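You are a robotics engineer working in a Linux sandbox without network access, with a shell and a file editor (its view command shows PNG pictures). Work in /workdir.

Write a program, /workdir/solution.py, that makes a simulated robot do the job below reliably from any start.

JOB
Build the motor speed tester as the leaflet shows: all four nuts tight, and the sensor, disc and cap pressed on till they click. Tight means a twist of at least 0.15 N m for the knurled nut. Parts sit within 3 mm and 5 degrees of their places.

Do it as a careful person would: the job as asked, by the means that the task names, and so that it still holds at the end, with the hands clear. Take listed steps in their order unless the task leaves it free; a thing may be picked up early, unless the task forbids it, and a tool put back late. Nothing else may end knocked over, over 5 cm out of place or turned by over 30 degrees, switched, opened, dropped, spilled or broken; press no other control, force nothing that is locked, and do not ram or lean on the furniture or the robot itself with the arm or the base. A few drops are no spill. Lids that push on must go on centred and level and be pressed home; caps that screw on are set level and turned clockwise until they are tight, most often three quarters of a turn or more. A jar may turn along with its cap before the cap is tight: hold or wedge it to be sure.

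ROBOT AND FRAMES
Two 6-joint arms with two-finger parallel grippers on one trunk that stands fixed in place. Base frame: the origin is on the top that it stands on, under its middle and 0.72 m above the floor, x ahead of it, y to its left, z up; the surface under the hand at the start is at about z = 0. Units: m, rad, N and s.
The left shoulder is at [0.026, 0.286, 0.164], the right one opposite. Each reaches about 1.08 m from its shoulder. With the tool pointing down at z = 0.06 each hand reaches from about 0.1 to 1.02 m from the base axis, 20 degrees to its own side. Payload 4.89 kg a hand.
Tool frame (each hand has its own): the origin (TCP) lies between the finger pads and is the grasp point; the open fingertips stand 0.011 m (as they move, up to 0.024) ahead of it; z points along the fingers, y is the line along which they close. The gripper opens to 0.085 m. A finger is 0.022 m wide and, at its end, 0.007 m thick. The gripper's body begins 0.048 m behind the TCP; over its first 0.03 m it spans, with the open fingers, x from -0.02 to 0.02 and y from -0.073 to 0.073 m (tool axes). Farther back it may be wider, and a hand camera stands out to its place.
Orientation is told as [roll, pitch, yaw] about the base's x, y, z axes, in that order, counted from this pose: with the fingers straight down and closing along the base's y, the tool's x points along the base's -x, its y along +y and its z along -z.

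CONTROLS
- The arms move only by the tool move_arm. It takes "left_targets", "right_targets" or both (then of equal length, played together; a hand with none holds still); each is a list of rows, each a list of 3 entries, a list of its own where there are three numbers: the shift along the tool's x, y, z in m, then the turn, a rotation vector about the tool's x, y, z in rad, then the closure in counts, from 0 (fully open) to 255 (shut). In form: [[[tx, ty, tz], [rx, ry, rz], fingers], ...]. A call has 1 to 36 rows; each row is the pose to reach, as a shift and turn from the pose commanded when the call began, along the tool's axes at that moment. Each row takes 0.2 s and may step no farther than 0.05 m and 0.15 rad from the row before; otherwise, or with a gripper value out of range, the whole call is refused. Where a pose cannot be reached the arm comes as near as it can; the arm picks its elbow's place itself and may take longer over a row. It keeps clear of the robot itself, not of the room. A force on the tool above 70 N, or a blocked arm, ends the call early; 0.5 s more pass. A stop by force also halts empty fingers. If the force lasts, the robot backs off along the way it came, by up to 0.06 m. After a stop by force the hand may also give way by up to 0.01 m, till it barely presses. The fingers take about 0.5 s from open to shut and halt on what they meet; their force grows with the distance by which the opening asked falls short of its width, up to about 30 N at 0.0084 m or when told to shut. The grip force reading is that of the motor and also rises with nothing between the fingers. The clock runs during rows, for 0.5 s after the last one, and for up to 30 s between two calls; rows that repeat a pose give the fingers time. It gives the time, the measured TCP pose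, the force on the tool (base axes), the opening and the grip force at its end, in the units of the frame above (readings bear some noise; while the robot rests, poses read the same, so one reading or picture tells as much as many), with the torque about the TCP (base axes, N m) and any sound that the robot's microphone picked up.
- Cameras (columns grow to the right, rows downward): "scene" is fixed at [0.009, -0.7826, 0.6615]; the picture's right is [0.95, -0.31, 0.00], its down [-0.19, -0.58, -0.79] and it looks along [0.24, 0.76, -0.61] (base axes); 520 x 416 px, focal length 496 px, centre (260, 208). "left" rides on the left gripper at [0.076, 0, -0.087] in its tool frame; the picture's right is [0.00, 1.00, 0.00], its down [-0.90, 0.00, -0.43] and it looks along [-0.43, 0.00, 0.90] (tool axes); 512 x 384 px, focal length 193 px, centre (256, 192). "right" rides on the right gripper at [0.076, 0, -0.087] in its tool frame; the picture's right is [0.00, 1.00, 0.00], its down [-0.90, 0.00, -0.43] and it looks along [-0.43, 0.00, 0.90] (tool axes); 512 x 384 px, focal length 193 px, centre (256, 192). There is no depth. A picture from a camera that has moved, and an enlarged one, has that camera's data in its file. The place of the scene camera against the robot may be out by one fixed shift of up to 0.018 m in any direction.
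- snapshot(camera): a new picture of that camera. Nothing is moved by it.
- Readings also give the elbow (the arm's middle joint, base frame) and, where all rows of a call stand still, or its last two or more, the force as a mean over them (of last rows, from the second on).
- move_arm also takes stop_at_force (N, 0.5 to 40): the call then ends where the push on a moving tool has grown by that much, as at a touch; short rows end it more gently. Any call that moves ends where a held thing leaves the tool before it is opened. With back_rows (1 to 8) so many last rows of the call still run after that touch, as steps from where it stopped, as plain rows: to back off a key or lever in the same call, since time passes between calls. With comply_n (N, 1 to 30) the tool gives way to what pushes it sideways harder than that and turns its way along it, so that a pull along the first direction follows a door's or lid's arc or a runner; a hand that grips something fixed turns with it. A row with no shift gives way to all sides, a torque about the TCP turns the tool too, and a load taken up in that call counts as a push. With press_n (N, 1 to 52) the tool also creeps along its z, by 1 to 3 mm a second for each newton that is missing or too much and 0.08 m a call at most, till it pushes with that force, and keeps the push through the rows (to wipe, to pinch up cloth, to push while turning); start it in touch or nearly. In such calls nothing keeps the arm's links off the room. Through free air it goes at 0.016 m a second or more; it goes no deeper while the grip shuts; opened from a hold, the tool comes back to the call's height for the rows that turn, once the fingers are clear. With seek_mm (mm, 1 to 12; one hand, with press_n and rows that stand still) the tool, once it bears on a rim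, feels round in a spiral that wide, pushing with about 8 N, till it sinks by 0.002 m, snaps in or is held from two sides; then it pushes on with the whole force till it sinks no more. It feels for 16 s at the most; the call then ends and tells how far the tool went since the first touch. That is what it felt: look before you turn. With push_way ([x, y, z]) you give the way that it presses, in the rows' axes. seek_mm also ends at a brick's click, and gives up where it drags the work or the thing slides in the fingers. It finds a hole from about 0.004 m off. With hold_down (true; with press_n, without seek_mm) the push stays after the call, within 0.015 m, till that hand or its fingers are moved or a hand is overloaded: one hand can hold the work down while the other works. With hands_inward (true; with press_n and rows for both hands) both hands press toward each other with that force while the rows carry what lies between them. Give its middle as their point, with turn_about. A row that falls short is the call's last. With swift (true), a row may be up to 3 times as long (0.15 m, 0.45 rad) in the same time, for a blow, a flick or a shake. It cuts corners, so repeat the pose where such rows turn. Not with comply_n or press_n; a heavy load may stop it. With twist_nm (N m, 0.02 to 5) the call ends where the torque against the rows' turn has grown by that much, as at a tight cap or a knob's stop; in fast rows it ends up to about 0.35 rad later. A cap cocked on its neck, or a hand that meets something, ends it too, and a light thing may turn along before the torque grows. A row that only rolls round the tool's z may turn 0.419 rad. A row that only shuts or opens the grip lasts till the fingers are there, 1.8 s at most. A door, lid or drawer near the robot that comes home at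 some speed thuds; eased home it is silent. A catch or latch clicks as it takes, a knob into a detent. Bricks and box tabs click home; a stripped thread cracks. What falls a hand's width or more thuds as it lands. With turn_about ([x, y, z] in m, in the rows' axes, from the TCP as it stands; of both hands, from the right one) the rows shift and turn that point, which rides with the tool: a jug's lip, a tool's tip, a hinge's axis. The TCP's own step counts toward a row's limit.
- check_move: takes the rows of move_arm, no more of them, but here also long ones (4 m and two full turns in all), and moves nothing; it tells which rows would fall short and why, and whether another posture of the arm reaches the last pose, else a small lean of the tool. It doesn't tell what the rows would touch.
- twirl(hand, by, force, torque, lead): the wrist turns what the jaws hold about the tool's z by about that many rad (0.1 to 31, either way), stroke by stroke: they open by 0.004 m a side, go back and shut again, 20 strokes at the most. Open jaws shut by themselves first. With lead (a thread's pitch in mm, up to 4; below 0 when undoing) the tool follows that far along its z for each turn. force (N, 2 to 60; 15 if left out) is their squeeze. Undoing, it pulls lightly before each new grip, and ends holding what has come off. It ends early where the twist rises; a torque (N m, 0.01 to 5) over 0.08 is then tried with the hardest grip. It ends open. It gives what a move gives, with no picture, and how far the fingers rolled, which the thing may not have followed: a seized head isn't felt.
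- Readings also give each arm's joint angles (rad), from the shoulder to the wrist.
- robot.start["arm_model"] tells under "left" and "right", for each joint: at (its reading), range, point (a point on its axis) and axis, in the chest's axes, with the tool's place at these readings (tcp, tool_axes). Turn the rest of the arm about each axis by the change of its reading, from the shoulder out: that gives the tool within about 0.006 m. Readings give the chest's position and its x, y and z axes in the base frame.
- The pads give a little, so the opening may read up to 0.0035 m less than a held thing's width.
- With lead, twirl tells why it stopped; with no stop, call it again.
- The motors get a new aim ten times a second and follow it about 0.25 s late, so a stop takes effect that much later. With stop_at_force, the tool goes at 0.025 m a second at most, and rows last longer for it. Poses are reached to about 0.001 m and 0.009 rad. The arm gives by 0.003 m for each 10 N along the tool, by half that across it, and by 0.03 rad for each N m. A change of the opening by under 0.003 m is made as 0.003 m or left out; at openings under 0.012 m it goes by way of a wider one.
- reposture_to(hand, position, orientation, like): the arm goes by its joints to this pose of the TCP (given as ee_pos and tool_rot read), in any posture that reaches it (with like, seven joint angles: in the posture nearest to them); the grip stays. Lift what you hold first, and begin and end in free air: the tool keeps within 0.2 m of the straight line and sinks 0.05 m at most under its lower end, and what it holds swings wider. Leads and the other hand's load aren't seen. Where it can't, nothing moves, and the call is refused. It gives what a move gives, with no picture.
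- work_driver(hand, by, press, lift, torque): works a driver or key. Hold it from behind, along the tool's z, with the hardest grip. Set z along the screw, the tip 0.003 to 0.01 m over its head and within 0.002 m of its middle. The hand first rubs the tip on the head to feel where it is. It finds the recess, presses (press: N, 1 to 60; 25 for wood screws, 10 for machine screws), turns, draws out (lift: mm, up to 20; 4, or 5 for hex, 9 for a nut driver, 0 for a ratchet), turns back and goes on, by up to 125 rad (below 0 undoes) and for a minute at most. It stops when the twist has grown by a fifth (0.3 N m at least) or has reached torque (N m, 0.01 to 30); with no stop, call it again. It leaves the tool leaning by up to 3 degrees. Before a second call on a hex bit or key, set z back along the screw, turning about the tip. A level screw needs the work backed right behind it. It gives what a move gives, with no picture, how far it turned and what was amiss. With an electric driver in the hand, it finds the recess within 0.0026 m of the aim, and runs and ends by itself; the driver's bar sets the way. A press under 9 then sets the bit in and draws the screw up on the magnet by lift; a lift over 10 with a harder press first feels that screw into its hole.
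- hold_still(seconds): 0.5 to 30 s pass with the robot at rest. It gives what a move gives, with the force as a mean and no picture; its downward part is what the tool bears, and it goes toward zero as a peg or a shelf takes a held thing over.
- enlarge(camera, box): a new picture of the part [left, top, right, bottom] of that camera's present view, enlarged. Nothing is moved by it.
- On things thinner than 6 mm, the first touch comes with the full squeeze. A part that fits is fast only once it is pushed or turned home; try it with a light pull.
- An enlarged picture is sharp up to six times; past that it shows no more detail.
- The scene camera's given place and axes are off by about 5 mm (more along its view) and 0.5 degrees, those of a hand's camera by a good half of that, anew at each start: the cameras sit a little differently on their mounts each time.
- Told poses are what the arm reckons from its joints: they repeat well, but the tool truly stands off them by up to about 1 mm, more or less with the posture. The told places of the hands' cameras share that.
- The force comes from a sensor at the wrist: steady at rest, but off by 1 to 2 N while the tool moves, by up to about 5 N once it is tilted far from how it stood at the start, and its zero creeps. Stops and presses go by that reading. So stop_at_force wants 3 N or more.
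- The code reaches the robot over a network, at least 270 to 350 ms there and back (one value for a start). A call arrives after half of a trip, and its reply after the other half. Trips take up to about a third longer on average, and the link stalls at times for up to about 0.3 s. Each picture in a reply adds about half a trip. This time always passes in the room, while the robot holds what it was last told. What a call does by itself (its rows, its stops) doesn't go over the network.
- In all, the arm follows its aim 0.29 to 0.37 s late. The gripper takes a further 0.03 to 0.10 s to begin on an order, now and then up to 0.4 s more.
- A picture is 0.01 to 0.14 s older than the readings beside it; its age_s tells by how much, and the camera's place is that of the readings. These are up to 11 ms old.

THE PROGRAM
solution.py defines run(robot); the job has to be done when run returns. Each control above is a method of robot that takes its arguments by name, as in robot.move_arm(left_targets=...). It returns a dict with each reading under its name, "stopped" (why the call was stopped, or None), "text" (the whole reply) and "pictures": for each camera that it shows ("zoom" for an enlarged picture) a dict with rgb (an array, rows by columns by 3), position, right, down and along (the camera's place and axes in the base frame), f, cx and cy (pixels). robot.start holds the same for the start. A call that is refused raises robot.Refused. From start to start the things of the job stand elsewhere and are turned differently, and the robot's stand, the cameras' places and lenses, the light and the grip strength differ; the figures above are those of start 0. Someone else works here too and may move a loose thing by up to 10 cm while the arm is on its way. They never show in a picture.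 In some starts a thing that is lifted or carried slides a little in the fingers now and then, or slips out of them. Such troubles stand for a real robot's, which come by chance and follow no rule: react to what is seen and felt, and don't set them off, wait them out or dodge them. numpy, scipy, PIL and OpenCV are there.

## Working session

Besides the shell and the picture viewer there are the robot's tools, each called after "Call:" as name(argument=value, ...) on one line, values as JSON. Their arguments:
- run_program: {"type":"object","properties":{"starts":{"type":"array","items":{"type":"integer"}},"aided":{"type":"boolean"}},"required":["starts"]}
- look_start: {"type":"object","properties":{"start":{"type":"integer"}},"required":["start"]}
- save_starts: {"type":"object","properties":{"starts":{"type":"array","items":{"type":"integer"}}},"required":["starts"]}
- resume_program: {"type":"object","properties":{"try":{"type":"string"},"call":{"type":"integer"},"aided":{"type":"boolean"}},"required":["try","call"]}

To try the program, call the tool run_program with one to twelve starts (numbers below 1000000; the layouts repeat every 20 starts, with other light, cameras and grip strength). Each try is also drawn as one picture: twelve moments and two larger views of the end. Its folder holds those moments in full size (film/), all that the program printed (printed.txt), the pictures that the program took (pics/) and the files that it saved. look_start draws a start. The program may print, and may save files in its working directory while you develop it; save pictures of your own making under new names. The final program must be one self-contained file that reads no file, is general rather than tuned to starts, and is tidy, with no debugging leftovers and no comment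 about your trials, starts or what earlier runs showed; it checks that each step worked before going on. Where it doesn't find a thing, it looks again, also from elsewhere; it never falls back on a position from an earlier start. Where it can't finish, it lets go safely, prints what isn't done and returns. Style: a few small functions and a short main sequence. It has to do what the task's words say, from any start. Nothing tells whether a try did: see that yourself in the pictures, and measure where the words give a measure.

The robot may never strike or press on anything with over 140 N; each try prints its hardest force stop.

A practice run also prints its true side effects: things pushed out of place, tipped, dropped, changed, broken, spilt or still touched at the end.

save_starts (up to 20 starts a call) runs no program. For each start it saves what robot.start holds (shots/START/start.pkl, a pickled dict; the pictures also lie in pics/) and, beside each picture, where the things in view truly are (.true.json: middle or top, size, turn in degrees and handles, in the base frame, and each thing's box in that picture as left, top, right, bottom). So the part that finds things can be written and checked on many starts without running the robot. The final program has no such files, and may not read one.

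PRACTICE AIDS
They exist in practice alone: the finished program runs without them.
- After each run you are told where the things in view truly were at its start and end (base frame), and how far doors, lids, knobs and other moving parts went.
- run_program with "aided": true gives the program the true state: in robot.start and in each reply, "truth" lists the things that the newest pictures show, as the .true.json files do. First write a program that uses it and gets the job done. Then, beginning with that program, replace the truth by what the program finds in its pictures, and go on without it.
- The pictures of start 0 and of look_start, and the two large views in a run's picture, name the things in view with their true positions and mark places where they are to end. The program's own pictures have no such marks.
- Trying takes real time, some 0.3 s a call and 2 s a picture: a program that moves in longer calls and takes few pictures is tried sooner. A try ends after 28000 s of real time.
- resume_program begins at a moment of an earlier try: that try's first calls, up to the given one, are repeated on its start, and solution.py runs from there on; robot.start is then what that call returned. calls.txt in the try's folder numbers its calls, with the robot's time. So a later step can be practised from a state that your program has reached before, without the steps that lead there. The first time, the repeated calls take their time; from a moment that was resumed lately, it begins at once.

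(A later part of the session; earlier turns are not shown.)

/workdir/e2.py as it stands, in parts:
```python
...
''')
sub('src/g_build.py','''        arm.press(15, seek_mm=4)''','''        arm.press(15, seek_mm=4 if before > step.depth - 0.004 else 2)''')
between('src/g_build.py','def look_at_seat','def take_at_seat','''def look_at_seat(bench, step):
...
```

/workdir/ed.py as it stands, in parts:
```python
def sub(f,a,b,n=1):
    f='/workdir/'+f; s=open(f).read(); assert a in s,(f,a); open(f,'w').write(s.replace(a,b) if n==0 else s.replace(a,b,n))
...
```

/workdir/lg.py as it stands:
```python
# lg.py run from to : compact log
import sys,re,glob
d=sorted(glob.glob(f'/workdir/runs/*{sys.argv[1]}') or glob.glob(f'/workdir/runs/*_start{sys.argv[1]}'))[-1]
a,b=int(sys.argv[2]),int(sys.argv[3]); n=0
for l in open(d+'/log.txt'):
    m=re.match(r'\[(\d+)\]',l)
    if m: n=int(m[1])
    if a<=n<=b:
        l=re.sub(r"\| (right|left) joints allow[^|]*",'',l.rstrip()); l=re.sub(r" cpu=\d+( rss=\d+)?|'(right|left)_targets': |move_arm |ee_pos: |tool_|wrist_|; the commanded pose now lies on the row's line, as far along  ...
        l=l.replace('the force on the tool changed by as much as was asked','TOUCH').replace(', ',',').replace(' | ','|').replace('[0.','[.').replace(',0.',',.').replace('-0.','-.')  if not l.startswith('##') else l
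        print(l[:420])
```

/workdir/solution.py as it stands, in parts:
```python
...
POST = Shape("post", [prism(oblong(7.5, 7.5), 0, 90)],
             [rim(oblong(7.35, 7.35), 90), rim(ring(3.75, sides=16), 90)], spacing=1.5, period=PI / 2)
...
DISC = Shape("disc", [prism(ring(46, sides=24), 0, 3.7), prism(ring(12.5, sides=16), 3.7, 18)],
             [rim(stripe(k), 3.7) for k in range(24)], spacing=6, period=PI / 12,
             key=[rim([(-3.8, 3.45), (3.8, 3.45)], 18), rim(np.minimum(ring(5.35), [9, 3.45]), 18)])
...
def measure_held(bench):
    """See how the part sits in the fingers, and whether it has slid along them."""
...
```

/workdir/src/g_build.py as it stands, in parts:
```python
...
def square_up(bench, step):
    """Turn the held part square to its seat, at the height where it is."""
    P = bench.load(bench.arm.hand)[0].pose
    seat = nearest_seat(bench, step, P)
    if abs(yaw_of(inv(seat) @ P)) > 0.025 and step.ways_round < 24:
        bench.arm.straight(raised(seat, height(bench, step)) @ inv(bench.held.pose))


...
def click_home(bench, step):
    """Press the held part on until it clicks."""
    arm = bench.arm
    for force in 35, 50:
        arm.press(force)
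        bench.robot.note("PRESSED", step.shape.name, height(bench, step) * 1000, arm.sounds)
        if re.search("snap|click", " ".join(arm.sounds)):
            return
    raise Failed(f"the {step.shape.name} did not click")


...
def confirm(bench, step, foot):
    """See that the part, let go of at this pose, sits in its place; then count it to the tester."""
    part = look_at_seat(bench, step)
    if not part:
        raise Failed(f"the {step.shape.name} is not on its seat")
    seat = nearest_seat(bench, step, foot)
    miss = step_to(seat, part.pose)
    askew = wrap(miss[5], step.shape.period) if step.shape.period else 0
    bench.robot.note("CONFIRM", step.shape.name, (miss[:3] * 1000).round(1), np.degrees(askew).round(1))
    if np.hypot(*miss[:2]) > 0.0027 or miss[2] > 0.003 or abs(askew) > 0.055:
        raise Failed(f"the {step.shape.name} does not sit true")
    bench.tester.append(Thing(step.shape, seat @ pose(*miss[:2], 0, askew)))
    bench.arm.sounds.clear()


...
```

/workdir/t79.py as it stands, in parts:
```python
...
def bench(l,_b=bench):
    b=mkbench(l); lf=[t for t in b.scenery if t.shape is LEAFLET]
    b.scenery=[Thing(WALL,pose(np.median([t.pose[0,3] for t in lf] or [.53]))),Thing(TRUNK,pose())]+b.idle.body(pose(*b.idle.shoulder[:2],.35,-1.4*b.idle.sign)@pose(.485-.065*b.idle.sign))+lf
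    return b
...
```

```bash
cd /workdir; python3 lg.py 032_start225 341 400
```

```text
[341] enlarge {camera: left,box: [158,9,435,240]} <follow_tester/spot/look>
## M follow_tester [341] <top plate [341.3, 465.5, 104.0] yaw92.7 tilt0.0 s0.89> d [0.2, -0.4, 0.0] [0.0, 0.0, 0.1]
## CONFIRM sensor [-0.3, -0.1, -1.2] -0.0
## STEP 12 disc after call 341 t 1322.0
[342] {6 rows last [.0819,-.1878,.0045] [-.002,.001,.526] 147} <inspect/go/travel>
    time: 1325.8|[.4195,.2544,.1731]|rot: [.005,.0,-.004]|force: [-.9,.9,.1]|torque: [-.15,-.19,.01]|opening: 0.0369|grip_force: 0.0 
[343] enlarge {camera: left,box: [211,72,300,165]} <inspect/spot/look>
## M inspect [343] <disc [366.9, 254.4, 0.0] yaw9.1 tilt0.0 s1.00> d [-1.0, 0.6, 0.0] [0.0, 0.0, -0.9]
## KEY disc [0.87, 0.73, 0.69]
[344] {5 rows last [.0527,.0002,.0237] [.001,.0,.363] 156} <grasp/go/travel>
    time: 1330.5|[.3676,.2543,.1494]|rot: [-.002,.003,-.367]|force: [-.2,.9,.4]|torque: [-.13,-.09,-.01]|opening: 0.0328|grip_force: 0.1 
[345] {3 rows last [.0002,-.0,.0751] [-.001,-.0,.0] 156} <pick/grasp/straight>
    time: 1332.2|[.3668,.2551,.0745]|rot: [.003,.002,-.367]|force: [-1.1,.6,1.5]|torque: [-.1,-.22,.0]|opening: 0.0328|grip_force: 0.1 
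[346] enlarge {camera: left,box: [194,132,316,244]} <grasp/spot/look>
## M grasp [346] <disc [366.7, 254.5, 0.0] yaw84.1 tilt0.0 s0.94> d [0.1, 0.2, 0.0] [0.0, 0.0, 0.0]
[347] {2 rows last [.0001,-.0001,.01] [.001,-.0,-.001] 156} <pick/grasp/straight>
    time: 1334.4|[.367,.2551,.0644]|rot: [.003,.0,-.367]|force: [-.7,1.1,1.0]|torque: [-.17,-.17,.0]|opening: 0.0328|grip_force: 0.1 
[348] {2 rows last [.0,-.0002,.035] [.001,.0,-.0] 156,stop_at_force: 6} <pick/grasp/straight>
    time: 1337.0|[.3667,.2549,.0297]|rot: [.003,.0,-.367]|force: [-.9,.8,.3]|torque: [-.12,-.18,.0]|opening: 0.0328|grip_force: 0.0 
[349] {2 rows last [-.0,.0,-.0] [-.0,-.0,.0] 255} <pick/grasp/set_fingers>
    time: 1338.6|[.3667,.2549,.0298]|rot: [.003,.0,-.367]|force: [-1.2,1.0,.8]|mean force: [-1.15,1.04,.63]|torque: [-.15,-.22,.0]|opening: 0.026|grip_force: 37.9 
[350] {2 rows last [-.0,.0,-.025] [.0,-.0,-.0] 255,stop_at_force: 15} <fetch/pick/straight>
    time: 1340.9|[.3665,.2547,.0544]|rot: [.003,.0,-.367]|force: [-1.1,.8,.1]|torque: [-.12,-.21,-.02]|opening: 0.026|grip_force: 37.7 
[351] {3 rows last [-.0,.0,-.06] [.0,-.0,-.0] 255} <fetch/pick/straight>
    time: 1342.5|[.3666,.2548,.1147]|rot: [.003,.002,-.367]|force: [-.7,.8,.7]|torque: [-.12,-.16,-.02]|opening: 0.026|grip_force: 38.4 
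[352] {11 rows last [.1123,.2719,-.1062] [.001,-.0,-.153] 255} <line_up/go/travel>
    time: 1346.0|[.358,.5488,.22]|rot: [-.002,-.004,-.209]|force: [-.4,.8,.2]|torque: [-.14,-.12,-.01]|opening: 0.026|grip_force: 38.4 
[353] enlarge {camera: left,box: [75,110,280,232]} <follow_tester/spot/look>
## M follow_tester [353] <top plate [341.3, 465.9, 104.0] yaw92.7 tilt0.0 s0.90> d [0.4, -0.0, 0.0] [0.0, 0.0, -0.0]
[354] enlarge {camera: left,box: [171,137,340,287]} <line_up/measure_held/look>
## M measure_held [354] <disc [358.9, 549.4, 188.9] yaw93.0 tilt0.1 s1.00> d [0.7, 0.8, -1.3] [0.0, 0.2, -0.1]
[355] {4 rows last [.0004,-.0854,-.0016] [-.001,-.002,.001] 255} <fit/line_up/straight>
    time: 1349.2|[.3402,.4647,.2217]|rot: [-.002,-.004,-.209]|force: [-.3,.9,.7]|torque: [-.13,-.1,.0]|opening: 0.026|grip_force: 38.3 
[356] {2 rows last [.0001,.0001,.0249] [-.0,-.0,.0] 255} <fit/line_up/straight>
    time: 1350.6|[.3406,.4653,.1969]|rot: [-.002,-.004,-.209]|force: [-.7,.6,.8]|torque: [-.11,-.16,.0]|opening: 0.026|grip_force: 37.7 
[357] {3 rows last [.0001,.0,.0408] [.0,.0,.0] 255,stop_at_force: 8} <fit/lower/straight>
    time: 1353.4|[.3407,.4652,.1612]|rot: [.0,-.004,-.209]|force: [-.8,.4,2.1]|torque: [-.01,-.21,.0]|opening: 0.0256|grip_force: 37.9|stopped in row 3: TOUCH
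## LEFT disc [-0.2, -0.6, 1.1, -0.6, 0.1, 2.2]
[358] {4 rows last [-.0,-.0,.0] [.0,.0,.0] 255,press_n: 35,push_way: [np.float64(0.003999989333341866),np.float64(-.0),np.float64(0.9999920000106665)]} <fit/click_home/press>
    time: 1355.2|[.341,.4652,.1584]|rot: [.0,-.005,-.209]|force: [-6.9,-4.1,28.5]|mean force: [-5.51,-3.13,22.82]|torque: [-.21,.0,.02]|opening: 0.0256|grip_force: 38.0|heard: snap
## PRESSED disc -1.7318363778558166 [snap]
[359] {2 rows last [-.0,.0,-.0] [-.0,-.0,-.0] 154} <fit/let_go/set_fingers>
    time: 1357.3|[.3411,.4653,.1584]|rot: [.0,-.005,-.209]|force: [-.2,.4,.8]|mean force: [-.46,.45,1.09]|torque: [-.07,-.09,.02]|opening: 0.034|grip_force: 0.1 
[360] {3 rows last [-.0,-.0,-.0603] [-.0,-.0,-.0] 154,stop_at_force: 20} <fit/let_go/straight>
    time: 1360.9|[.3405,.4648,.2084]|rot: [.0,-.005,-.209]|force: [-.7,.8,.2]|torque: [-.14,-.15,.0]|opening: 0.034|grip_force: 0.2 
[361] {7 rows last [-.0463,.0427,.0086] [-.002,.005,-.733] 154} <inspect/go/travel>
    time: 1363.6|[.3944,.4972,.1998]|rot: [-.003,.007,.523]|force: [-.9,1.0,1.0]|torque: [-.16,-.21,.0]|opening: 0.0335|grip_force: 0.0 
[362] enlarge {camera: left,box: [184,37,330,192]} <inspect/spot/look>
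## M inspect [362] <disc [341.1, 465.7, 128.2] yaw89.5 tilt0.0 s1.00> d [-0.3, -0.1, -0.8] [0.0, 0.0, -3.3]
[363] enlarge {camera: left,box: [125,0,382,219]} <follow_tester/spot/look>
## M follow_tester [363] <top plate [341.3, 465.7, 104.0] yaw92.7 tilt0.0 s0.87> d [-0.2, 0.0, 0.0] [0.0, 0.0, 0.0]
## CONFIRM disc [-0.1, -0.1, -0.8] -3.3
## FAILED the disc does not sit true
[364] {2 rows last [-.0,-.0,-.0] [-.0,-.0,.0] 130} <back_off/let_go/set_fingers>
    time: 1366.6|[.3943,.4972,.1998]|rot: [-.003,.005,.522]|force: [-.9,1.1,1.1]|mean force: [-.82,1.02,.76]|torque: [-.19,-.2,.0]|opening: 0.042|grip_force: 0.1 
[365] {3 rows last [-.0,-.0,-.0603] [-.0,.0,-.0] 130,stop_at_force: 20} <back_off/let_go/straight>
    time: 1370.2|[.3946,.4972,.2605]|rot: [-.003,.005,.522]|force: [-.8,.7,.1]|torque: [-.11,-.18,-.01]|opening: 0.042|grip_force: 0.0 
[366] {9 rows last [.2323,-.1663,-.0194] [-.05,.173,.521] 130} <look_round/go/travel>
    time: 1373.3|[.2764,.238,.28]|rot: [.004,.176,.003]|force: [-.7,.6,.2]|torque: [-.08,-.16,.02]|opening: 0.0416|grip_force: 0.1 
[367] snapshot {camera: left} <take_stock/look_round/look>
[368] {7 rows last [-.1969,-.0,-.0361] [.001,.001,-.0] 130} <look_round/go/travel>
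    time: 1377.3|[.4774,.2376,.2803]|rot: [.004,.178,.003]|force: [-1.4,-.1,1.3]|torque: [-.01,-.29,.0]|opening: 0.042|grip_force: 0.2 
[369] snapshot {camera: left} <take_stock/look_round/look>
[370] {9 rows last [.0,.2899,-.0] [.001,-.0,.001] 130} <look_round/go/travel>
    time: 1381.9|[.4765,.5274,.2806]|rot: [.002,.178,.003]|force: [-.1,.3,1.2]|torque: [-.03,-.13,.01]|opening: 0.0416|grip_force: 0.0 
[371] snapshot {camera: left} <take_stock/look_round/look>
[372] {6 rows last [.1968,.0,.0357] [-.0,.0,.0] 130} <look_round/go/travel>
    time: 1386.1|[.2766,.5276,.2808]|rot: [.002,.176,.003]|force: [.5,.0,1.1]|torque: [.0,-.02,.0]|opening: 0.0416|grip_force: 0.0 
[373] snapshot {camera: left} <take_stock/look_round/look>
[374] {10 rows last [-.1967,.29,-.0357] [.0,.0,-.0] 130} <look_round/go/travel>
    time: 1391.1|[.4771,.8176,.2805]|rot: [.002,.178,.003]|force: [-1.7,-.4,.8]|torque: [.05,-.32,-.01]|opening: 0.0416|grip_force: 0.1 
[375] snapshot {camera: left} <take_stock/look_round/look>
[376] {7 rows last [.197,-.0001,.0357] [-.0,-.0,-.0] 130} <look_round/go/travel>
    time: 1395.5|[.2766,.8174,.2809]|rot: [.002,.176,.003]|force: [-.6,.5,-.1]|torque: [-.07,-.14,.01]|opening: 0.0416|grip_force: 0.1 
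[377] snapshot {camera: left} <take_stock/look_round/look>
[378] {9 rows last [-.1196,-.3237,.0258] [.047,-.176,-.522] 130} <inspect/go/travel>
    time: 1402.3|[.3893,.4933,.2336]|rot: [.0,.003,.524]|force: [-.5,.9,.4]|torque: [-.15,-.12,-.02]|opening: 0.0416|grip_force: 0.1 
[379] enlarge {camera: left,box: [147,20,362,201]} <inspect/spot/look>
## M inspect [379] <top plate [341.3, 466.0, 104.0] yaw92.7 tilt0.0 s0.57> d [0.3, -0.0, 0.0] [0.0, 0.0, 0.0]
## STOCK peg b(386,736)0.83 disc(454,118)0.12 cap(210,176)0.94
## STEP 12 disc after call 379 t 1402.3
[380] {2 rows last [-.0063,.0004,.0339] [.0,-.0,-.0] 130} <inspect/go/travel>
    time: 1405.8|[.3947,.497,.2001]|rot: [-.002,.005,.522]|force: [-.2,.4,1.0]|torque: [-.06,-.08,.0]|opening: 0.0416|grip_force: 0.1 
[381] enlarge {camera: left,box: [184,37,330,191]} <inspect/spot/look>
## M inspect [381] <disc [341.0, 465.9, 128.3] yaw89.5 tilt0.0 s1.00> d [-0.1, 0.0, -0.7] [0.0, 0.0, -3.3]
[382] enlarge {camera: left,box: [125,0,382,219]} <follow_tester/spot/look>
## M follow_tester [382] <top plate [341.3, 465.9, 104.0] yaw92.7 tilt0.0 s0.84> d [-0.1, 0.1, 0.0] [0.0, 0.0, 0.0]
[383] {5 rows last [.0621,-.0001,-.0775] [-.0,-.0,-.254] 138} <grasp/go/travel>
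    time: 1411.8|[.3409,.4661,.2776]|rot: [.003,.0,.773]|force: [-.4,.4,.5]|torque: [-.06,-.12,.0]|opening: 0.0388|grip_force: 0.2 
[384] {3 rows last [-.0,-.0001,.075] [.0,-.0,-.0] 138} <take_at_seat/grasp/straight>
    time: 1413.4|[.3405,.466,.2027]|rot: [.0,.0,.782]|force: [-1.1,.4,.5]|torque: [-.08,-.21,.01]|opening: 0.0388|grip_force: 0.0 
[385] enlarge {camera: left,box: [195,132,317,244]} <grasp/spot/look>
## M grasp [385] <disc [341.0, 465.7, 128.3] yaw89.6 tilt0.0 s1.00> d [-0.2, 0.0, 0.0] [0.0, 0.0, 0.0]
[386] {2 rows last [.0001,-.0002,.01] [.0,-.0,-.0] 138} <take_at_seat/grasp/straight>
    time: 1415.6|[.3408,.4655,.1927]|rot: [.0,.0,.78]|force: [-.5,.1,.5]|torque: [-.03,-.13,.0]|opening: 0.0388|grip_force: 0.1 
[387] {2 rows last [-.0,.0,.035] [-.0,-.0,.0] 138,stop_at_force: 6} <take_at_seat/grasp/straight>
    time: 1418.2|[.3409,.4658,.158]|rot: [.0,.0,.78]|force: [-.1,-.3,1.1]|torque: [.04,-.08,.0]|opening: 0.0388|grip_force: 0.0 
[388] {2 rows last [-.0,.0,-.0] [.0,.0,-.0] 255} <take_at_seat/grasp/set_fingers>
    time: 1419.8|[.3413,.4654,.1583]|rot: [-.002,.0,.78]|force: [1.8,-1.6,1.7]|mean force: [1.06,-1.45,1.8]|torque: [-.1,-.07,-.01]|opening: 0.026|grip_force: 37.8 
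[389] {2 rows last [-.0002,.0003,-.0006] [-.0,-.0,-.058] 255} <take_at_seat/square_up/straight>
    time: 1421.3|[.3416,.4653,.1584]|rot: [-.005,.002,.822]|force: [1.0,-3.0,1.1]|torque: [-.23,-.21,-.37]|opening: 0.026|grip_force: 37.9 
[390] {2 rows last [-.0,.0,.0034] [-.0,-.0,-.0] 255,stop_at_force: 8} <fit/lower/straight>
    time: 1422.7|[.3416,.4652,.1583]|rot: [-.005,.0,.82]|force: [-.4,.0,1.0]|torque: [-.08,-.17,-.06]|opening: 0.026|grip_force: 37.7|stopped in row 2: TOUCH
## LEFT disc [-0.9, -0.7, -0.7, -3.5, 3.6, -15.5]
[391] {4 rows last [-.0,.0,.0] [.0,-.0,-.0] 255,press_n: 35,push_way: [np.float64(0.0),np.float64(0.004999979166692708),np.float64(0.9999875000260416)]} <fit/click_home/press>
    time: 1424.5|[.3422,.4653,.1557]|rot: [-.004,-.002,.822]|force: [-5.6,-3.3,29.3]|mean force: [-4.61,-2.57,22.67]|torque: [-.13,.12,.0]|opening: 0.026|grip_force: 37.4 
## PRESSED disc -3.288100828929358 [snap]
[392] {2 rows last [-.0,.0,-.0] [.0,-.0,.0] 153} <fit/let_go/set_fingers>
    time: 1427.0|[.3422,.4654,.1557]|rot: [-.004,.0,.822]|force: [-.1,.4,.3]|mean force: [.15,.41,.4]|torque: [-.07,-.07,.0]|opening: 0.0348|grip_force: 0.1 
[393] {3 rows last [-.0,-.0,-.0602] [-.0,.0,-.0] 153,stop_at_force: 20} <fit/let_go/straight>
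    time: 1430.7|[.3412,.465,.2053]|rot: [-.004,.0,.822]|force: [-.1,.5,.5]|torque: [-.08,-.07,-.02]|opening: 0.0348|grip_force: 0.0 
[394] {4 rows last [-.0598,-.0174,.0054] [-.004,.001,.298] 153} <inspect/go/travel>
    time: 1432.6|[.3953,.4972,.1994]|rot: [-.003,.007,.522]|force: [-1.0,1.5,.5]|torque: [-.23,-.21,.0]|opening: 0.0348|grip_force: 0.1 
[395] enlarge {camera: left,box: [184,36,331,191]} <inspect/spot/look>
## M inspect [395] <disc [341.2, 465.6, 128.1] yaw90.4 tilt0.0 s1.00> d [-0.3, -0.2, -0.9] [0.0, 0.0, -2.4]
[396] enlarge {camera: left,box: [125,0,383,221]} <follow_tester/spot/look>
## M follow_tester [396] <top plate [341.3, 466.0, 104.0] yaw92.7 tilt0.0 s0.78> d [0.1, -0.1, 0.0] [0.0, 0.0, 0.0]
## CONFIRM disc [-0.4, -0.2, -0.9] -2.4
## STEP 13 cap after call 396 t 1432.6
[397] {10 rows last [.2945,-.2307,.0281] [-.003,-.003,1.046] 153} <inspect/go/travel>
    time: 1437.3|[.2553,.1507,.1725]|rot: [.002,-.002,-.52]|force: [-.8,.8,.8]|torque: [-.12,-.18,-.01]|opening: 0.0348|grip_force: 0.0 
[398] enlarge {camera: left,box: [213,86,299,158]} <inspect/spot/look>
## M inspect [398] <cap [210.3, 176.3, 0.0] yaw0.0 tilt0.0 s0.94> d [0.3, 0.3, 0.0] [0.0, 0.0, 0.0]
[399] {4 rows last [.0519,.0001,.0259] [.001,.0,.001] 135} <grasp/go/travel>
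    time: 1442.5|[.2105,.1765,.1462]|rot: [.0,-.002,-.52]|force: [-.6,.7,1.3]|torque: [-.12,-.14,-.01]|opening: 0.0396|grip_force: 0.1 
[400] {3 rows last [.0001,-.0001,.0748] [.001,.001,.0] 135} <pick/grasp/straight>
    time: 1444.1|[.2103,.1766,.0718]|rot: [.0,-.002,-.52]|force: [-.7,.0,.5]|torque: [-.01,-.16,.0]|opening: 0.0396|grip_force: 0.1 
```

```bash
cd /workdir; grep -n "STEP 12\|STEP 13" runs/030_start191/log.txt; a=$(grep "STEP 12" runs/030_start191/log.txt | head -1 | sed 's/.*call \([0-9]*\).*/\1/'); python3 lg.py 030_start191 $a $((a+24))
```

```text
852:## STEP 12 disc after call 408 t 1431.0
937:## STEP 12 disc after call 449 t 1514.8
975:## STEP 13 cap after call 466 t 1542.4
[408] enlarge {camera: right,box: [73,5,361,244]} <follow_tester/spot/look>
## M follow_tester [408] <top plate [188.2, -117.6, 104.0] yaw-2.0 tilt0.0 s0.94> d [0.6, 0.2, 0.0] [0.0, 0.0, 0.0]
## CONFIRM sensor [0.0, -0.0, -0.9] 0.1
## STEP 12 disc after call 408 t 1431.0
[409] {14 rows last [.1097,-.2226,.0039] [-.0,-.0,1.047] 147} <inspect/go/travel>
    time: 1436.4|[.3182,-.2684,.1733]|rot: [.003,-.003,.0]|force: [-.3,.3,.3]|torque: [-.03,-.03,.0]|opening: 0.0367|grip_force: 0.0 
[410] enlarge {camera: right,box: [210,71,301,166]} <inspect/spot/look>
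## M inspect [410] <disc [265.6, -269.7, 0.0] yaw5.4 tilt0.0 s1.00> d [-0.4, -0.6, 0.0] [0.0, 0.0, 0.4]
## KEY disc [0.86, 0.75, 0.65]
[411] {5 rows last [.0525,-.001,.0239] [.0,.002,-.354] 156} <grasp/go/travel>
    time: 1440.3|[.2649,-.2697,.1494]|rot: [.0,.0,.349]|force: [-.5,-.1,-.1]|torque: [.02,-.04,.02]|opening: 0.0329|grip_force: 0.0 
[412] {3 rows last [-.0003,-.0,.0751] [-.0,-.0,-.002] 156} <pick/grasp/straight>
    time: 1441.8|[.2653,-.27,.0747]|rot: [.0,.0,.358]|force: [-.8,.3,.5]|torque: [-.04,-.1,.01]|opening: 0.0329|grip_force: 0.1 
[413] enlarge {camera: right,box: [193,133,319,249]} <grasp/spot/look>
## M grasp [413] <disc [265.7, -269.9, 0.0] yaw-9.6 tilt0.0 s1.00> d [0.1, -0.2, 0.0] [0.0, 0.0, -0.0]
[414] {2 rows last [-.0001,-.0002,.0101] [-.0,-.001,.0] 156} <pick/grasp/straight>
    time: 1443.7|[.2652,-.27,.065]|rot: [.0,.0,.358]|force: [-.5,-.3,.6]|torque: [.04,-.07,.01]|opening: 0.0329|grip_force: 0.1 
[415] {2 rows last [-.0001,.0,.0352] [-.0,-.0,.0] 156,stop_at_force: 6} <pick/grasp/straight>
    time: 1446.3|[.2655,-.2696,.0294]|rot: [.0,.0,.358]|force: [-.1,-.2,.2]|torque: [.02,-.01,.01]|opening: 0.0329|grip_force: 0.0 
[416] {2 rows last [-.0,.0,-.0] [-.0,.0,.0] 255} <pick/grasp/set_fingers>
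    time: 1447.8|[.2655,-.2696,.0296]|rot: [.0,.0,.358]|force: [-.8,-.4,.6]|mean force: [-.67,-.29,.54]|torque: [.03,-.12,.01]|opening: 0.026|grip_force: 40.1 
[417] {2 rows last [.0,.0,-.025] [-.0,.0,-.0] 255,stop_at_force: 15} <fetch/pick/straight>
    time: 1449.9|[.2654,-.2699,.0544]|rot: [.0,.0,.358]|force: [-.3,-.2,-.4]|torque: [.01,-.03,.0]|opening: 0.026|grip_force: 40.1 
[418] {3 rows last [-.0,-.0,-.06] [-.0,-.0,.0] 255} <fetch/pick/straight>
    time: 1451.4|[.266,-.27,.1142]|rot: [.0,.0,.358]|force: [-.8,-.1,-.9]|torque: [.0,-.1,.01]|opening: 0.026|grip_force: 39.8 
[419] {10 rows last [.0304,.2542,-.1062] [.0,-.0,-.127] 255} <line_up/go/travel>
    time: 1454.5|[.1484,-.0414,.2197]|rot: [.0,-.002,.483]|force: [-.9,-.3,-.3]|torque: [.02,-.12,.01]|opening: 0.026|grip_force: 39.5 
[420] enlarge {camera: right,box: [109,59,259,262]} <follow_tester/spot/look>
## M follow_tester [420] <top plate [187.9, -117.3, 104.0] yaw-2.0 tilt0.0 s0.91> d [-0.3, 0.3, 0.0] [0.0, 0.0, 0.0]
[421] enlarge {camera: right,box: [168,139,345,295]} <line_up/measure_held/look>
## M measure_held [421] <disc [148.6, -40.5, 189.3] yaw-2.4 tilt0.1 s1.00> d [0.6, 0.7, -0.8] [0.0, 0.2, -0.1]
[422] {4 rows last [.0007,-.0855,-.0011] [-.001,-.003,-.002] 255} <fit/line_up/straight>
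    time: 1457.3|[.1879,-.118,.2208]|rot: [-.002,.0,.483]|force: [-.6,.7,-1.0]|torque: [-.1,-.06,.02]|opening: 0.026|grip_force: 39.9 
[423] {2 rows last [.0002,-.0,.0249] [-.0,-.0,-.0] 255} <fit/line_up/straight>
    time: 1458.7|[.1873,-.1182,.1965]|rot: [-.002,-.002,.483]|force: [-.6,.2,.5]|torque: [-.03,-.09,.04]|opening: 0.026|grip_force: 40.0 
[424] {3 rows last [.0001,.0,.0411] [.0,.0,.0] 255,stop_at_force: 8} <fit/lower/straight>
    time: 1461.2|[.188,-.118,.1662]|rot: [.0,-.002,.483]|force: [-.8,-.5,1.4]|torque: [.04,-.14,.01]|opening: 0.026|grip_force: 39.6|stopped in row 2: TOUCH
## LEFT disc [0.3, 0.0, 6.8, -0.6, 1.1, -1.6]
[425] {4 rows last [.0,.0,-.0] [.0,.0,.0] 255,press_n: 15,push_way: [np.float64(0.0019999986666669333),np.float64(-.0),np.float64(0.9999980000006667)],seek_mm: 4} <fit/lower/press>
    time: 1469.2|[.1891,-.1182,.1663]|rot: [-.002,.009,.484]|force: [-1.4,.2,1.2]|mean force: [-1.5,-1.45,7.69]|torque: [-.09,-.07,.01]|opening: 0.026|grip_force: 39.4|the right tool went since the first touch: [.0012,-.0003,.0002]|stopped in row 4: it sank and bears again,or is held from two sides; the commanded pose is now the measured one
## SOUGHT disc [1.2, -0.4, 6.9, -7.9, 9.6, -0.6]
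[426] enlarge {camera: right,box: [169,140,346,294]} <lower/measure_held/look>
## M measure_held [426] <disc [188.7, -117.2, 129.9] yaw-5.5 tilt0.5 s0.99> d [-0.2, 0.5, -6.0] [0.0, -0.2, -3.2]
[427] {2 rows last [-.0,.0,.0049] [.0,-.0,-.0] 255,stop_at_force: 8} <fit/lower/straight>
    time: 1471.0|[.189,-.1182,.1662]|rot: [-.002,.009,.484]|force: [-1.3,.2,1.1]|torque: [-.06,-.12,.02]|opening: 0.026|grip_force: 39.6|stopped in row 2: TOUCH
## LEFT disc [0.7, -0.1, 0.8, -6.1, 6.0, -56.3]
[428] {4 rows last [.0,-.0,-.0] [.0,-.0,-.0] 255,press_n: 35,push_way: [np.float64(-.008999878500492074),np.float64(0.0019999176672676816),np.float64(0.9999575003550405)]} <fit/click_home/press>
    time: 1472.7|[.1889,-.1182,.1648]|rot: [-.002,.007,.484]|force: [-6.7,-6.0,30.9]|mean force: [-5.78,-4.76,24.2]|torque: [-.24,.1,.01]|opening: 0.026|grip_force: 39.7|heard: snap
## PRESSED disc -0.5665583639538341 [snap]
[429] {2 rows last [.0,-.0,-.0] [.0,-.0,-.0] 153} <fit/let_go/set_fingers>
    time: 1475.3|[.1889,-.1183,.1648]|rot: [-.002,.007,.484]|force: [-.6,.6,.5]|mean force: [-.63,.59,.51]|torque: [-.09,-.08,.01]|opening: 0.0348|grip_force: 0.0 
[430] {3 rows last [.0,-.0,-.06] [.0,-.0,-.0] 153,stop_at_force: 20} <fit/let_go/straight>
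    time: 1478.8|[.1893,-.1181,.2131]|rot: [-.002,.007,.484]|force: [-.4,-.1,-1.1]|torque: [.01,-.05,.0]|opening: 0.0348|grip_force: 0.2 
[431] {4 rows last [-.0585,.0199,.0127] [-.001,-.007,-.301] 153} <inspect/go/travel>
    time: 1480.7|[.2317,-.073,.1997]|rot: [.0,.002,.785]|force: [-.6,.0,.3]|torque: [-.02,-.06,.01]|opening: 0.0348|grip_force: 0.1 
[432] enlarge {camera: right,box: [179,33,333,194]} <inspect/spot/look>
## M inspect [432] <disc [188.4, -117.3, 128.6] yaw-5.5 tilt0.0 s1.00> d [0.5, -0.1, -0.4] [0.0, 0.0, -3.2]
```

```bash
cd /workdir; for r in 221 232 234; do echo == $r; grep -n "FAILED" runs/032_start$r/log.txt; done; grep -B16 -A3 "FAILED" runs/032_start221/log.txt | cut -c1-330 | head -60
```

```text
== 221
371:## FAILED something is in the fingers' way
== 232
472:## FAILED the fingers did not close on the nut
== 234
345:## FAILED the fingers did not close on the nut
## CONFIRM top plate [-0.5, -0.8, -0.1] 0.1
## STEP 6 nut after call 172 t 358.5
[173] move_arm {'left_targets': '8 rows last [0.0257, 0.1688, 0.061] [0.0, -0.0, -0.785] 57'} <inspect/go/travel> cpu=47 rss=264
    time: 361.9 | ee_pos: [0.218, 0.6533, 0.1729] | tool_rot: [0.0, 0.0, 1.567] | force: [0.5, -0.5, 0.0] | wrist_torque: [0.06, 0.05, -0.01] | opening: 0.0655 | grip_force: 0.1 | left joints allow a turn about the tool's z of: [3.142, -2.967]
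[174] enlarge {'camera': 'left', 'box': [214, 90, 300, 158]} <inspect/spot/look> cpu=47 rss=264
## M inspect [174] <nut [217.7, 601.6, 0.0] yaw0.0 tilt0.0 s1.00> d [-0.3, -0.4, 0.0] [0.0, 0.0, 0.0]
[175] move_arm {'left_targets': '11 rows last [0.0374, 0.0253, 0.0273] [0.131, 0.226, -1.042] 147'} <grasp/go/travel> cpu=50 rss=264
    time: 367.8 | ee_pos: [0.1932, 0.6161, 0.1453] | tool_rot: [-0.002, 0.248, 2.62] | force: [-0.9, -0.8, -0.7] | wrist_torque: [0.1, -0.12, 0.05] | opening: 0.0356 | grip_force: 0.1 | left joints allow a turn about the tool's z of: [3.84, -2.269]
[176] move_arm {'left_targets': '3 rows last [-0.0001, 0.0001, 0.0749] [-0.0, -0.0, -0.0] 147'} <pick/grasp/straight> cpu=50 rss=264
    time: 369.4 | ee_pos: [0.2086, 0.6069, 0.0734] | tool_rot: [-0.002, 0.248, 2.618] | force: [-0.2, -0.5, 0.1] | wrist_torque: [0.06, -0.01, 0.02] | opening: 0.0356 | grip_force: 0.0 | left joints allow a turn about the tool's z of: [0.698, -2.094]
[177] enlarge {'camera': 'left', 'box': [215, 173, 301, 237]} <grasp/spot/look> cpu=50 rss=264
## M grasp [177] <nut [217.4, 602.0, 0.0] yaw0.0 tilt0.0 s1.00> d [-0.3, 0.3, 0.0] [0.0, 0.0, 0.0]
[178] move_arm {'left_targets': '2 rows last [-0.0004, -0.0001, 0.01] [-0.0, 0.001, -0.0] 147'} <pick/grasp/straight> cpu=50 rss=264
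    time: 371.3 | ee_pos: [0.211, 0.6061, 0.0633] | tool_rot: [-0.002, 0.248, 2.618] | force: [0.6, -0.3, 0.0] | wrist_torque: [0.04, 0.08, 0.0] | opening: 0.0356 | grip_force: 0.0 | left joints allow a turn about the tool's z of: [0.524, -2.094]
[179] move_arm {'left_targets': '2 rows last [-0.0, 0.0001, 0.035] [-0.0, 0.0, -0.0] 147', 'stop_at_force': 6} <pick/grasp/straight> cpu=50 rss=264
    time: 373.5 | ee_pos: [0.2173, 0.6019, 0.0336] | tool_rot: [-0.002, 0.248, 2.618] | force: [0.6, 0.0, 0.2] | wrist_torque: [-0.01, 0.1, -0.01] | opening: 0.0356 | grip_force: 0.2 | left hand out of reach, approached as far as the arm can: row 1 (row 1: the arm would meet the robot's body; short by 0.004 m and 0.0 rad) | left
## FAILED something is in the fingers' way
[180] move_arm {'left_targets': '2 rows last [0.0, 0.0, 0.0] [0.0, 0.0, -0.0] 124'} <back_off/let_go/set_fingers> cpu=50 rss=264
    time: 375.1 | ee_pos: [0.2173, 0.6017, 0.0335] | tool_rot: [-0.002, 0.248, 2.618] | force: [0.7, 0.1, 0.2] | mean force: [0.56, -0.04, 0.27] | wrist_torque: [-0.02, 0.11, -0.01] | opening: 0.0436 | grip_force: 0.1 | left joints allow a turn about the tool's z of: [0.524, -2.094]
[181] move_arm {'left_targets': '3 rows last [0.0, 0.0, -0.0749] [0.0, 0.0, -0.0] 124', 'stop_at_force': 20} <back_off/let_go/straight> cpu=50 rss=264
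```

```bash
cd /workdir; grep -B14 -A40 "FAILED" runs/032_start232/log.txt | grep -v "joints allow" | cut -c1-260 | head -50; echo; grep -B14 -A40 "FAILED" runs/032_start234/log.txt | grep "##" | cut -c1-260;  grep -B3 "FAILED" runs/032_start23[24]/log.txt | cut -c1-400
```

```text
[218] enlarge {'camera': 'left', 'box': [213, 86, 298, 155]} <inspect/spot/look> cpu=51 rss=256
## M inspect [218] <nut [195.6, 592.3, 0.0] yaw0.0 tilt0.0 s0.92> d [-0.4, 0.3, 0.0] [0.0, 0.0, 0.0]
[219] move_arm {'left_targets': '15 rows last [0.0514, -0.0281, 0.027] [-0.198, 0.197, 1.56] 147'} <grasp/go/travel> cpu=52 rss=256
[220] move_arm {'left_targets': '3 rows last [-0.0002, 0.0001, 0.075] [-0.001, -0.0, 0.0] 147'} <pick/grasp/straight> cpu=52 rss=256
[221] enlarge {'camera': 'left', 'box': [212, 170, 297, 234]} <grasp/spot/look> cpu=52 rss=256
## M grasp [221] <nut [196.1, 592.8, 0.0] yaw0.0 tilt0.0 s0.96> d [0.5, 0.5, 0.0] [0.0, 0.0, 0.0]
[222] move_arm {'left_targets': '2 rows last [-0.0004, 0.0005, 0.0098] [-0.0, 0.0, -0.0] 147'} <pick/grasp/straight> cpu=52 rss=256
[223] move_arm {'left_targets': '2 rows last [-0.0001, -0.0001, 0.0351] [-0.0, -0.0, 0.0] 147', 'stop_at_force': 6} <pick/grasp/straight> cpu=52 rss=256
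[224] move_arm {'left_targets': '2 rows last [-0.0, 0.0, -0.0] [0.0, -0.0, -0.0] 255'} <pick/grasp/set_fingers> cpu=52 rss=256
## FAILED the fingers did not close on the nut
[225] move_arm {'left_targets': '2 rows last [-0.0, 0.0, -0.0] [0.0, 0.0, 0.0] 231'} <back_off/let_go/set_fingers> cpu=52 rss=256
[226] move_arm {'left_targets': '3 rows last [-0.0, -0.0, -0.075] [0.0, 0.0, 0.0] 231', 'stop_at_force': 20} <back_off/let_go/straight> cpu=52 rss=256
[227] move_arm {'left_targets': '16 rows last [-0.0165, -0.3558, -0.1887] [-0.0, -0.069, -0.0] 231'} <look_round/go/travel> cpu=52 rss=256
[228] snapshot {'camera': 'left'} <take_stock/look_round/look> cpu=52 rss=256
[229] move_arm {'left_targets': '7 rows last [-0.197, 0.0002, -0.036] [0.001, 0.0, -0.0] 231'} <look_round/go/travel> cpu=53 rss=256
[230] snapshot {'camera': 'left'} <take_stock/look_round/look> cpu=53 rss=256
[231] move_arm {'left_targets': '9 rows last [0.0001, 0.2902, -0.0001] [0.0, -0.0, -0.0] 231'} <look_round/go/travel> cpu=54 rss=256
[232] snapshot {'camera': 'left'} <take_stock/look_round/look> cpu=54 rss=256
[233] move_arm {'left_targets': '6 rows last [0.1967, 0.0, 0.0358] [0.0, 0.0, 0.0] 231'} <look_round/go/travel> cpu=55 rss=256
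[234] snapshot {'camera': 'left'} <take_stock/look_round/look> cpu=55 rss=256
[235] move_arm {'left_targets': '10 rows last [-0.1966, 0.2901, -0.0359] [0.0, -0.0, -0.0] 231'} <look_round/go/travel> cpu=57 rss=256
[236] snapshot {'camera': 'left'} <take_stock/look_round/look> cpu=57 rss=256
[237] move_arm {'left_targets': '7 rows last [0.1969, -0.0001, 0.0358] [-0.0, -0.0, -0.0] 231'} <look_round/go/travel> cpu=58 rss=256
[238] snapshot {'camera': 'left'} <take_stock/look_round/look> cpu=58 rss=256
[239] move_arm {'left_targets': '8 rows last [-0.1345, -0.2584, 0.023] [0.071, -0.171, -0.783] 231'} <inspect/go/travel> cpu=61 rss=261
[240] enlarge {'camera': 'left', 'box': [142, 0, 354, 212]} <inspect/spot/look> cpu=61 rss=261
## M inspect [240] <top plate [364.9, 519.9, 104.0] yaw-84.1 tilt0.0 s0.84> d [-0.5, -0.2, 0.0] [0.0, 0.0, -0.0]
## STOCK peg b(426,724)0.82 nut(310,688)0.90 nut(248,562)0.88 nut(106,582)0.85 motor(316,250)0.64 senso(326,334)0.64 disc(150,130)0.61 cap(388,298)0.89
## STEP 7 nut after call 240 t 671.7
[241] move_arm {'left_targets': '4 rows last [0.0659, -0.062, 0.055] [0.0, -0.0, 0.262] 231'} <inspect/go/travel> cpu=64 rss=277
[242] enlarge {'camera': 'left', 'box': [194, 59, 313, 180]} <inspect/spot/look> cpu=64 rss=277
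## M inspect [242] <nut [347.4, 437.1, 112.0] yaw96.0 tilt0.0 s0.35> d [-0.1, 0.7, 0.0] [0.0, 0.0, 0.0]
[243] move_arm {'left_targets': '16 rows last [0.1167, 0.0494, 0.0001] [0.0, -0.0, -1.833] 231'} <inspect/go/travel> cpu=64 rss=277
[244] enlarge {'camera': 'left', 'box': [135, 59, 254, 180]} <inspect/spot/look> cpu=64 rss=277
## M inspect [244] <nut [346.1, 433.9, 112.0] yaw96.0 tilt0.0 s0.31> d [-3.2, 2.3, 0.0] [0.0, 0.0, 0.0]
[245] move_arm {'left_targets': '8 rows last [-0.2534, -0.0004, 0.006] [-0.0, 0.0, 0.523] 231'} <picture/go/travel> cpu=65 rss=277
[246] enlarge {'camera': 'left', 'box': [164, 5, 352, 208]} <recognise/picture/look> cpu=65 rss=277
[247] move_arm {'left_targets': '4 rows last [-0.009, 0.0303, -0.0] [-0.0, -0.0, 0.262] 231'} <picture/go/travel> cpu=65 rss=277

## M inspect [156] <nut [211.3, 555.3, 0.0] yaw0.0 tilt0.0 s0.96> d [-0.7, 0.3, 0.0] [0.0, 0.0, 0.0]
## M grasp [159] <nut [211.1, 555.1, 0.0] yaw0.0 tilt0.0 s1.00> d [-0.3, -0.1, 0.0] [0.0, 0.0, 0.0]
## FAILED the fingers did not close on the nut
## M inspect [178] <top plate [353.3, 487.7, 104.0] yaw-93.0 tilt0.0 s0.81> d [-0.2, -0.0, 0.0] [0.0, 0.0, 0.0]
## STOCK peg b(408,713)0.82 nut(244,487)0.90 nut(204,489)0.87 nut(568,807)0.85 nut(326,733)0.84 motor(310,201)0.55 senso(166,149)0.45 disc(284,303)0.55 cap(378,237)0.87
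## STEP 6 nut after call 178 t 397.5
## M inspect [180] <nut [372.5, 405.6, 112.0] yaw87.3 tilt0.0 s0.31> d [-1.1, 1.4, 0.0] [0.0, 0.0, 0.0]
## M inspect [182] <nut [371.9, 403.6, 112.0] yaw87.3 tilt0.0 s0.31> d [-3.2, 1.9, 0.0] [0.0, 0.0, 0.0]
runs/032_start232/log.txt-    time: 632.4 | ee_pos: [0.1958, 0.5933, 0.0293] | tool_rot: [-0.003, 0.25, 0.001] | force: [0.5, 1.1, -1.0] | wrist_torque: [-0.14, 0.1, 0.04] | opening: 0.0363 | grip_force: 0.0 | left joints allow a turn about the tool's z of: [1.745, -4.189]
runs/032_start232/log.txt-[224] move_arm {'left_targets': '2 rows last [-0.0, 0.0, -0.0] [0.0, -0.0, -0.0] 255'} <pick/grasp/set_fingers> cpu=52 rss=256
runs/032_start232/log.txt-    time: 634.0 | ee_pos: [0.1958, 0.5933, 0.0293] | tool_rot: [-0.003, 0.25, 0.001] | force: [0.2, 1.1, -0.7] | mean force: [0.38, 1.13, -0.89] | wrist_torque: [-0.14, 0.05, 0.05] | opening: 0.0 | grip_force: 28.9 | left joints allow a turn about the tool's z of: [1.745, -4.189]
runs/032_start232/log.txt:## FAILED the fingers did not close on the nut
--
runs/032_start234/log.txt-    time: 357.6 | ee_pos: [0.2106, 0.5548, 0.0289] | tool_rot: [0.0, 0.25, 0.787] | force: [0.5, -0.3, 0.2] | wrist_torque: [0.06, 0.04, -0.01] | opening: 0.0355 | grip_force: 0.0 | left joints allow a turn about the tool's z of: [2.443, -3.491]
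runs/032_start234/log.txt-[162] move_arm {'left_targets': '2 rows last [-0.0, 0.0, -0.0] [-0.0, 0.0, -0.0] 255'} <pick/grasp/set_fingers> cpu=30 rss=239
runs/032_start234/log.txt-    time: 359.3 | ee_pos: [0.2106, 0.5548, 0.0289] | tool_rot: [0.0, 0.25, 0.785] | force: [0.3, -0.3, 0.2] | mean force: [0.2, -0.36, -0.12] | wrist_torque: [0.05, 0.02, -0.01] | opening: 0.0 | grip_force: 34.7 | left joints allow a turn about the tool's z of: [2.443, -3.491]
runs/032_start234/log.txt:## FAILED the fingers did not close on the nut
```

```bash
cd /workdir; python3 lg.py 032_start221 180 225 | grep -v "^    time" | cut -c1-220
```

```text
[180] {2 rows last [.0,.0,.0] [.0,.0,-.0] 124} <back_off/let_go/set_fingers>
[181] {3 rows last [.0,.0,-.0749] [.0,.0,-.0] 124,stop_at_force: 20} <back_off/let_go/straight>
[182] {26 rows last [.2868,.286,-.1081] [-.556,-.022,2.559] 124} <look_round/go/travel>
[183] snapshot {camera: left} <take_stock/look_round/look>
[184] {6 rows last [-.1974,-.0002,-.035] [-.002,.0,-.002] 124} <look_round/go/travel>
[185] snapshot {camera: left} <take_stock/look_round/look>
[186] {8 rows last [.0,.2899,-.0001] [-.0,-.0,-.0] 124} <look_round/go/travel>
[187] snapshot {camera: left} <take_stock/look_round/look>
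[188] {6 rows last [.1965,-.0,.0358] [-.0,.0,.001] 124} <look_round/go/travel>
[189] snapshot {camera: left} <take_stock/look_round/look>
[190] {10 rows last [-.1968,.29,-.0357] [.0,.0,-.0] 124} <look_round/go/travel>
[191] snapshot {camera: left} <take_stock/look_round/look>
[192] {6 rows last [.1969,-.0001,.0359] [.0,.0,-.0] 124} <look_round/go/travel>
[193] snapshot {camera: left} <take_stock/look_round/look>
[194] {8 rows last [-.0872,-.2652,.0316] [.07,-.17,-.783] 124} <inspect/go/travel>
[195] enlarge {camera: left,box: [146,21,364,202]} <inspect/spot/look>
## M inspect [195] <top plate [317.2, 512.7, 104.0] yaw108.3 tilt0.0 s0.99> d [0.1, -0.1, 0.0] [0.0, 0.0, -0.0]
## STOCK peg b(390,672)0.84 nut(218,602)0.94 nut(190,670)0.92 nut(390,566)0.91 nut(214,766)0.91 motor(316,206)0.54 senso(262,274)0.68 disc(350,308)0.61 cap(388,208)0.89
## STEP 6 nut after call 195 t 411.7
[196] {6 rows last [-.0115,.1145,.0551] [.0,-.0,-.524] 124} <inspect/go/travel>
[197] enlarge {camera: left,box: [199,65,317,184]} <inspect/spot/look>
## M inspect [197] <nut [268.3, 579.5, 112.0] yaw-71.8 tilt0.0 s0.31> d [1.8, 0.2, 0.0] [0.0, 0.0, 0.0]
[198] {10 rows last [.0656,.0736,.0001] [.0,.0,-1.047] 124} <inspect/go/travel>
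[199] enlarge {camera: left,box: [141,64,260,184]} <inspect/spot/look>
## M inspect [199] <nut [266.0, 577.7, 112.0] yaw-71.8 tilt0.0 s0.27> d [2.8, -2.6, 0.0] [0.0, 0.0, 0.0]
[200] {8 rows last [.0616,-.1455,.0059] [-.001,.0,.785] 124} <picture/go/travel>
[201] enlarge {camera: left,box: [165,18,350,203]} <recognise/picture/look>
[202] {6 rows last [.0262,-.0396,.0] [-.0,.0,.524] 124} <picture/go/travel>
[203] enlarge {camera: left,box: [182,91,267,155]} <recognise/picture/look>
[204] {4 rows last [.0121,-.0919,.0] [-.0,.0,.262] 124} <picture/go/travel>
[205] enlarge {camera: left,box: [248,92,333,156]} <recognise/picture/look>
## RECOG 205 nut [342.0, 606.0] <nut [390.6, 565.2, 0.0] yaw0.0 tilt0.0 s1.00> [(NUT_OVER, 1.0), (UP, 1.0), (UP, 0.98)]
[206] {23 rows last [.0454,.0363,.0252] [.0,-.0,-2.618] 147} <grasp/go/travel>
[207] {3 rows last [.0,-.0,.075] [.0,-.0,-.0] 147} <pick/grasp/straight>
[208] enlarge {camera: left,box: [215,175,301,239]} <grasp/spot/look>
## M grasp [208] <nut [390.5, 565.0, 0.0] yaw0.0 tilt0.0 s0.96> d [-0.1, -0.2, 0.0] [0.0, 0.0, 0.0]
[209] {2 rows last [-.0,.0001,.01] [.0,.0,-.0] 147} <pick/grasp/straight>
[210] {2 rows last [.0,.0,.0351] [.0,-.0,-.0] 147,stop_at_force: 6} <pick/grasp/straight>
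[211] {2 rows last [-.0,.0,-.0] [-.0,-.0,.0] 255} <pick/grasp/set_fingers>
[212] {2 rows last [.0,-.0,-.025] [.0,.0,.0] 255,stop_at_force: 15} <move_aside/pick/straight>
[213] {3 rows last [.0,.0,-.06] [.0,-.0,-.0] 255} <move_aside/pick/straight>
[214] {23 rows last [.0548,-.0075,.04] [-.001,-.001,2.094] 255} <put_down/go/travel>
[215] {3 rows last [.0,-.0,.0501] [-.0,.0,.0] 255,stop_at_force: 4} <put_down/put_down/straight>
[216] {2 rows last [-.0,.0,-.0] [-.0,.0,.0] 165} <put_down/let_go/set_fingers>
[217] {3 rows last [-.0,-.0,-.0602] [-.0,.0,.0] 165,stop_at_force: 20} <put_down/let_go/straight>
## PUT <nut [450.2, 595.6, 0.0] yaw-119.9 tilt0.0 s0.00>
[218] {8 rows last [-.0518,-.0257,-.0851] [.002,.002,.526] 165} <inspect/go/travel>
[219] enlarge {camera: left,box: [214,90,299,158]} <inspect/spot/look>
## M inspect [219] <nut [450.4, 595.4, 0.0] yaw-119.9 tilt0.0 s0.94> d [0.2, 0.3, 0.0] [0.0, 0.0, -0.0]
[220] {13 rows last [.0516,-.0003,.0252] [-.0,-.001,1.307] 147} <grasp/go/travel>
[221] {3 rows last [.0001,-.0,.0749] [.0,-.001,.001] 147} <pick/grasp/straight>
[222] enlarge {camera: left,box: [216,169,301,233]} <grasp/spot/look>
## M grasp [222] <nut [449.9, 595.3, 0.0] yaw-119.9 tilt0.0 s1.00> d [0.3, -0.4, 0.0] [0.0, 0.0, -0.0]
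[223] {2 rows last [.0003,-.0001,.0101] [-.0,-.001,.001] 147} <pick/grasp/straight>
[224] {2 rows last [-.0,-.0,.0351] [.0,-.001,.001] 147,stop_at_force: 6} <pick/grasp/straight>
[225] {2 rows last [-.0,-.0,-.0] [-.0,.0,.0] 255} <pick/grasp/set_fingers>
```

```bash
cd /workdir; cp -r src src_v9; cat ed.py; python3 - <<'E'
from ed import sub
f='src/g_build.py'
sub(f,'''    """Press the held part on until it clicks."""
    arm = bench.arm
''','''    """Press the held part on until it clicks. The disc has play on its shaft, and stays turned as it clicks."""
    arm = bench.arm
    if step.shape is DISC:
        measure_held(bench)
        square_up(bench, step)
''',1)
sub(f,'''    if np.hypot(*miss[:2]) > 0.0027 or miss[2] > 0.003 or abs(askew) > 0.055:
''','''    if np.hypot(*miss[:2]) > 0.0027 or miss[2] > 0.003 or abs(askew) > (0.055 if step.shape is POST else 0.08):
''',1)
E
./build.sh final; awk 'length>112{print FILENAME": "FNR": "length}' solution.py; wc solution.py
```

```text
def sub(f,a,b,n=1):
    f='/workdir/'+f; s=open(f).read(); assert a in s,(f,a); open(f,'w').write(s.replace(a,b) if n==0 else s.replace(a,b,n))
def between(f,a,b,new):
    f='/workdir/'+f; s=open(f).read(); i=s.index(a); j=s.index(b,i+1) if b else len(s); open(f,'w').write(s[:i]+new+s[j:])
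solution.py: 732: 116
solution.py: 915: 115
solution.py: 1046: 114
solution.py: 1047: 117
solution.py: 1177: 121
solution.py: 1269: 115
solution.py: 1280: 117
solution.py: 1618: 113
 1649  9587 78680 solution.py
```

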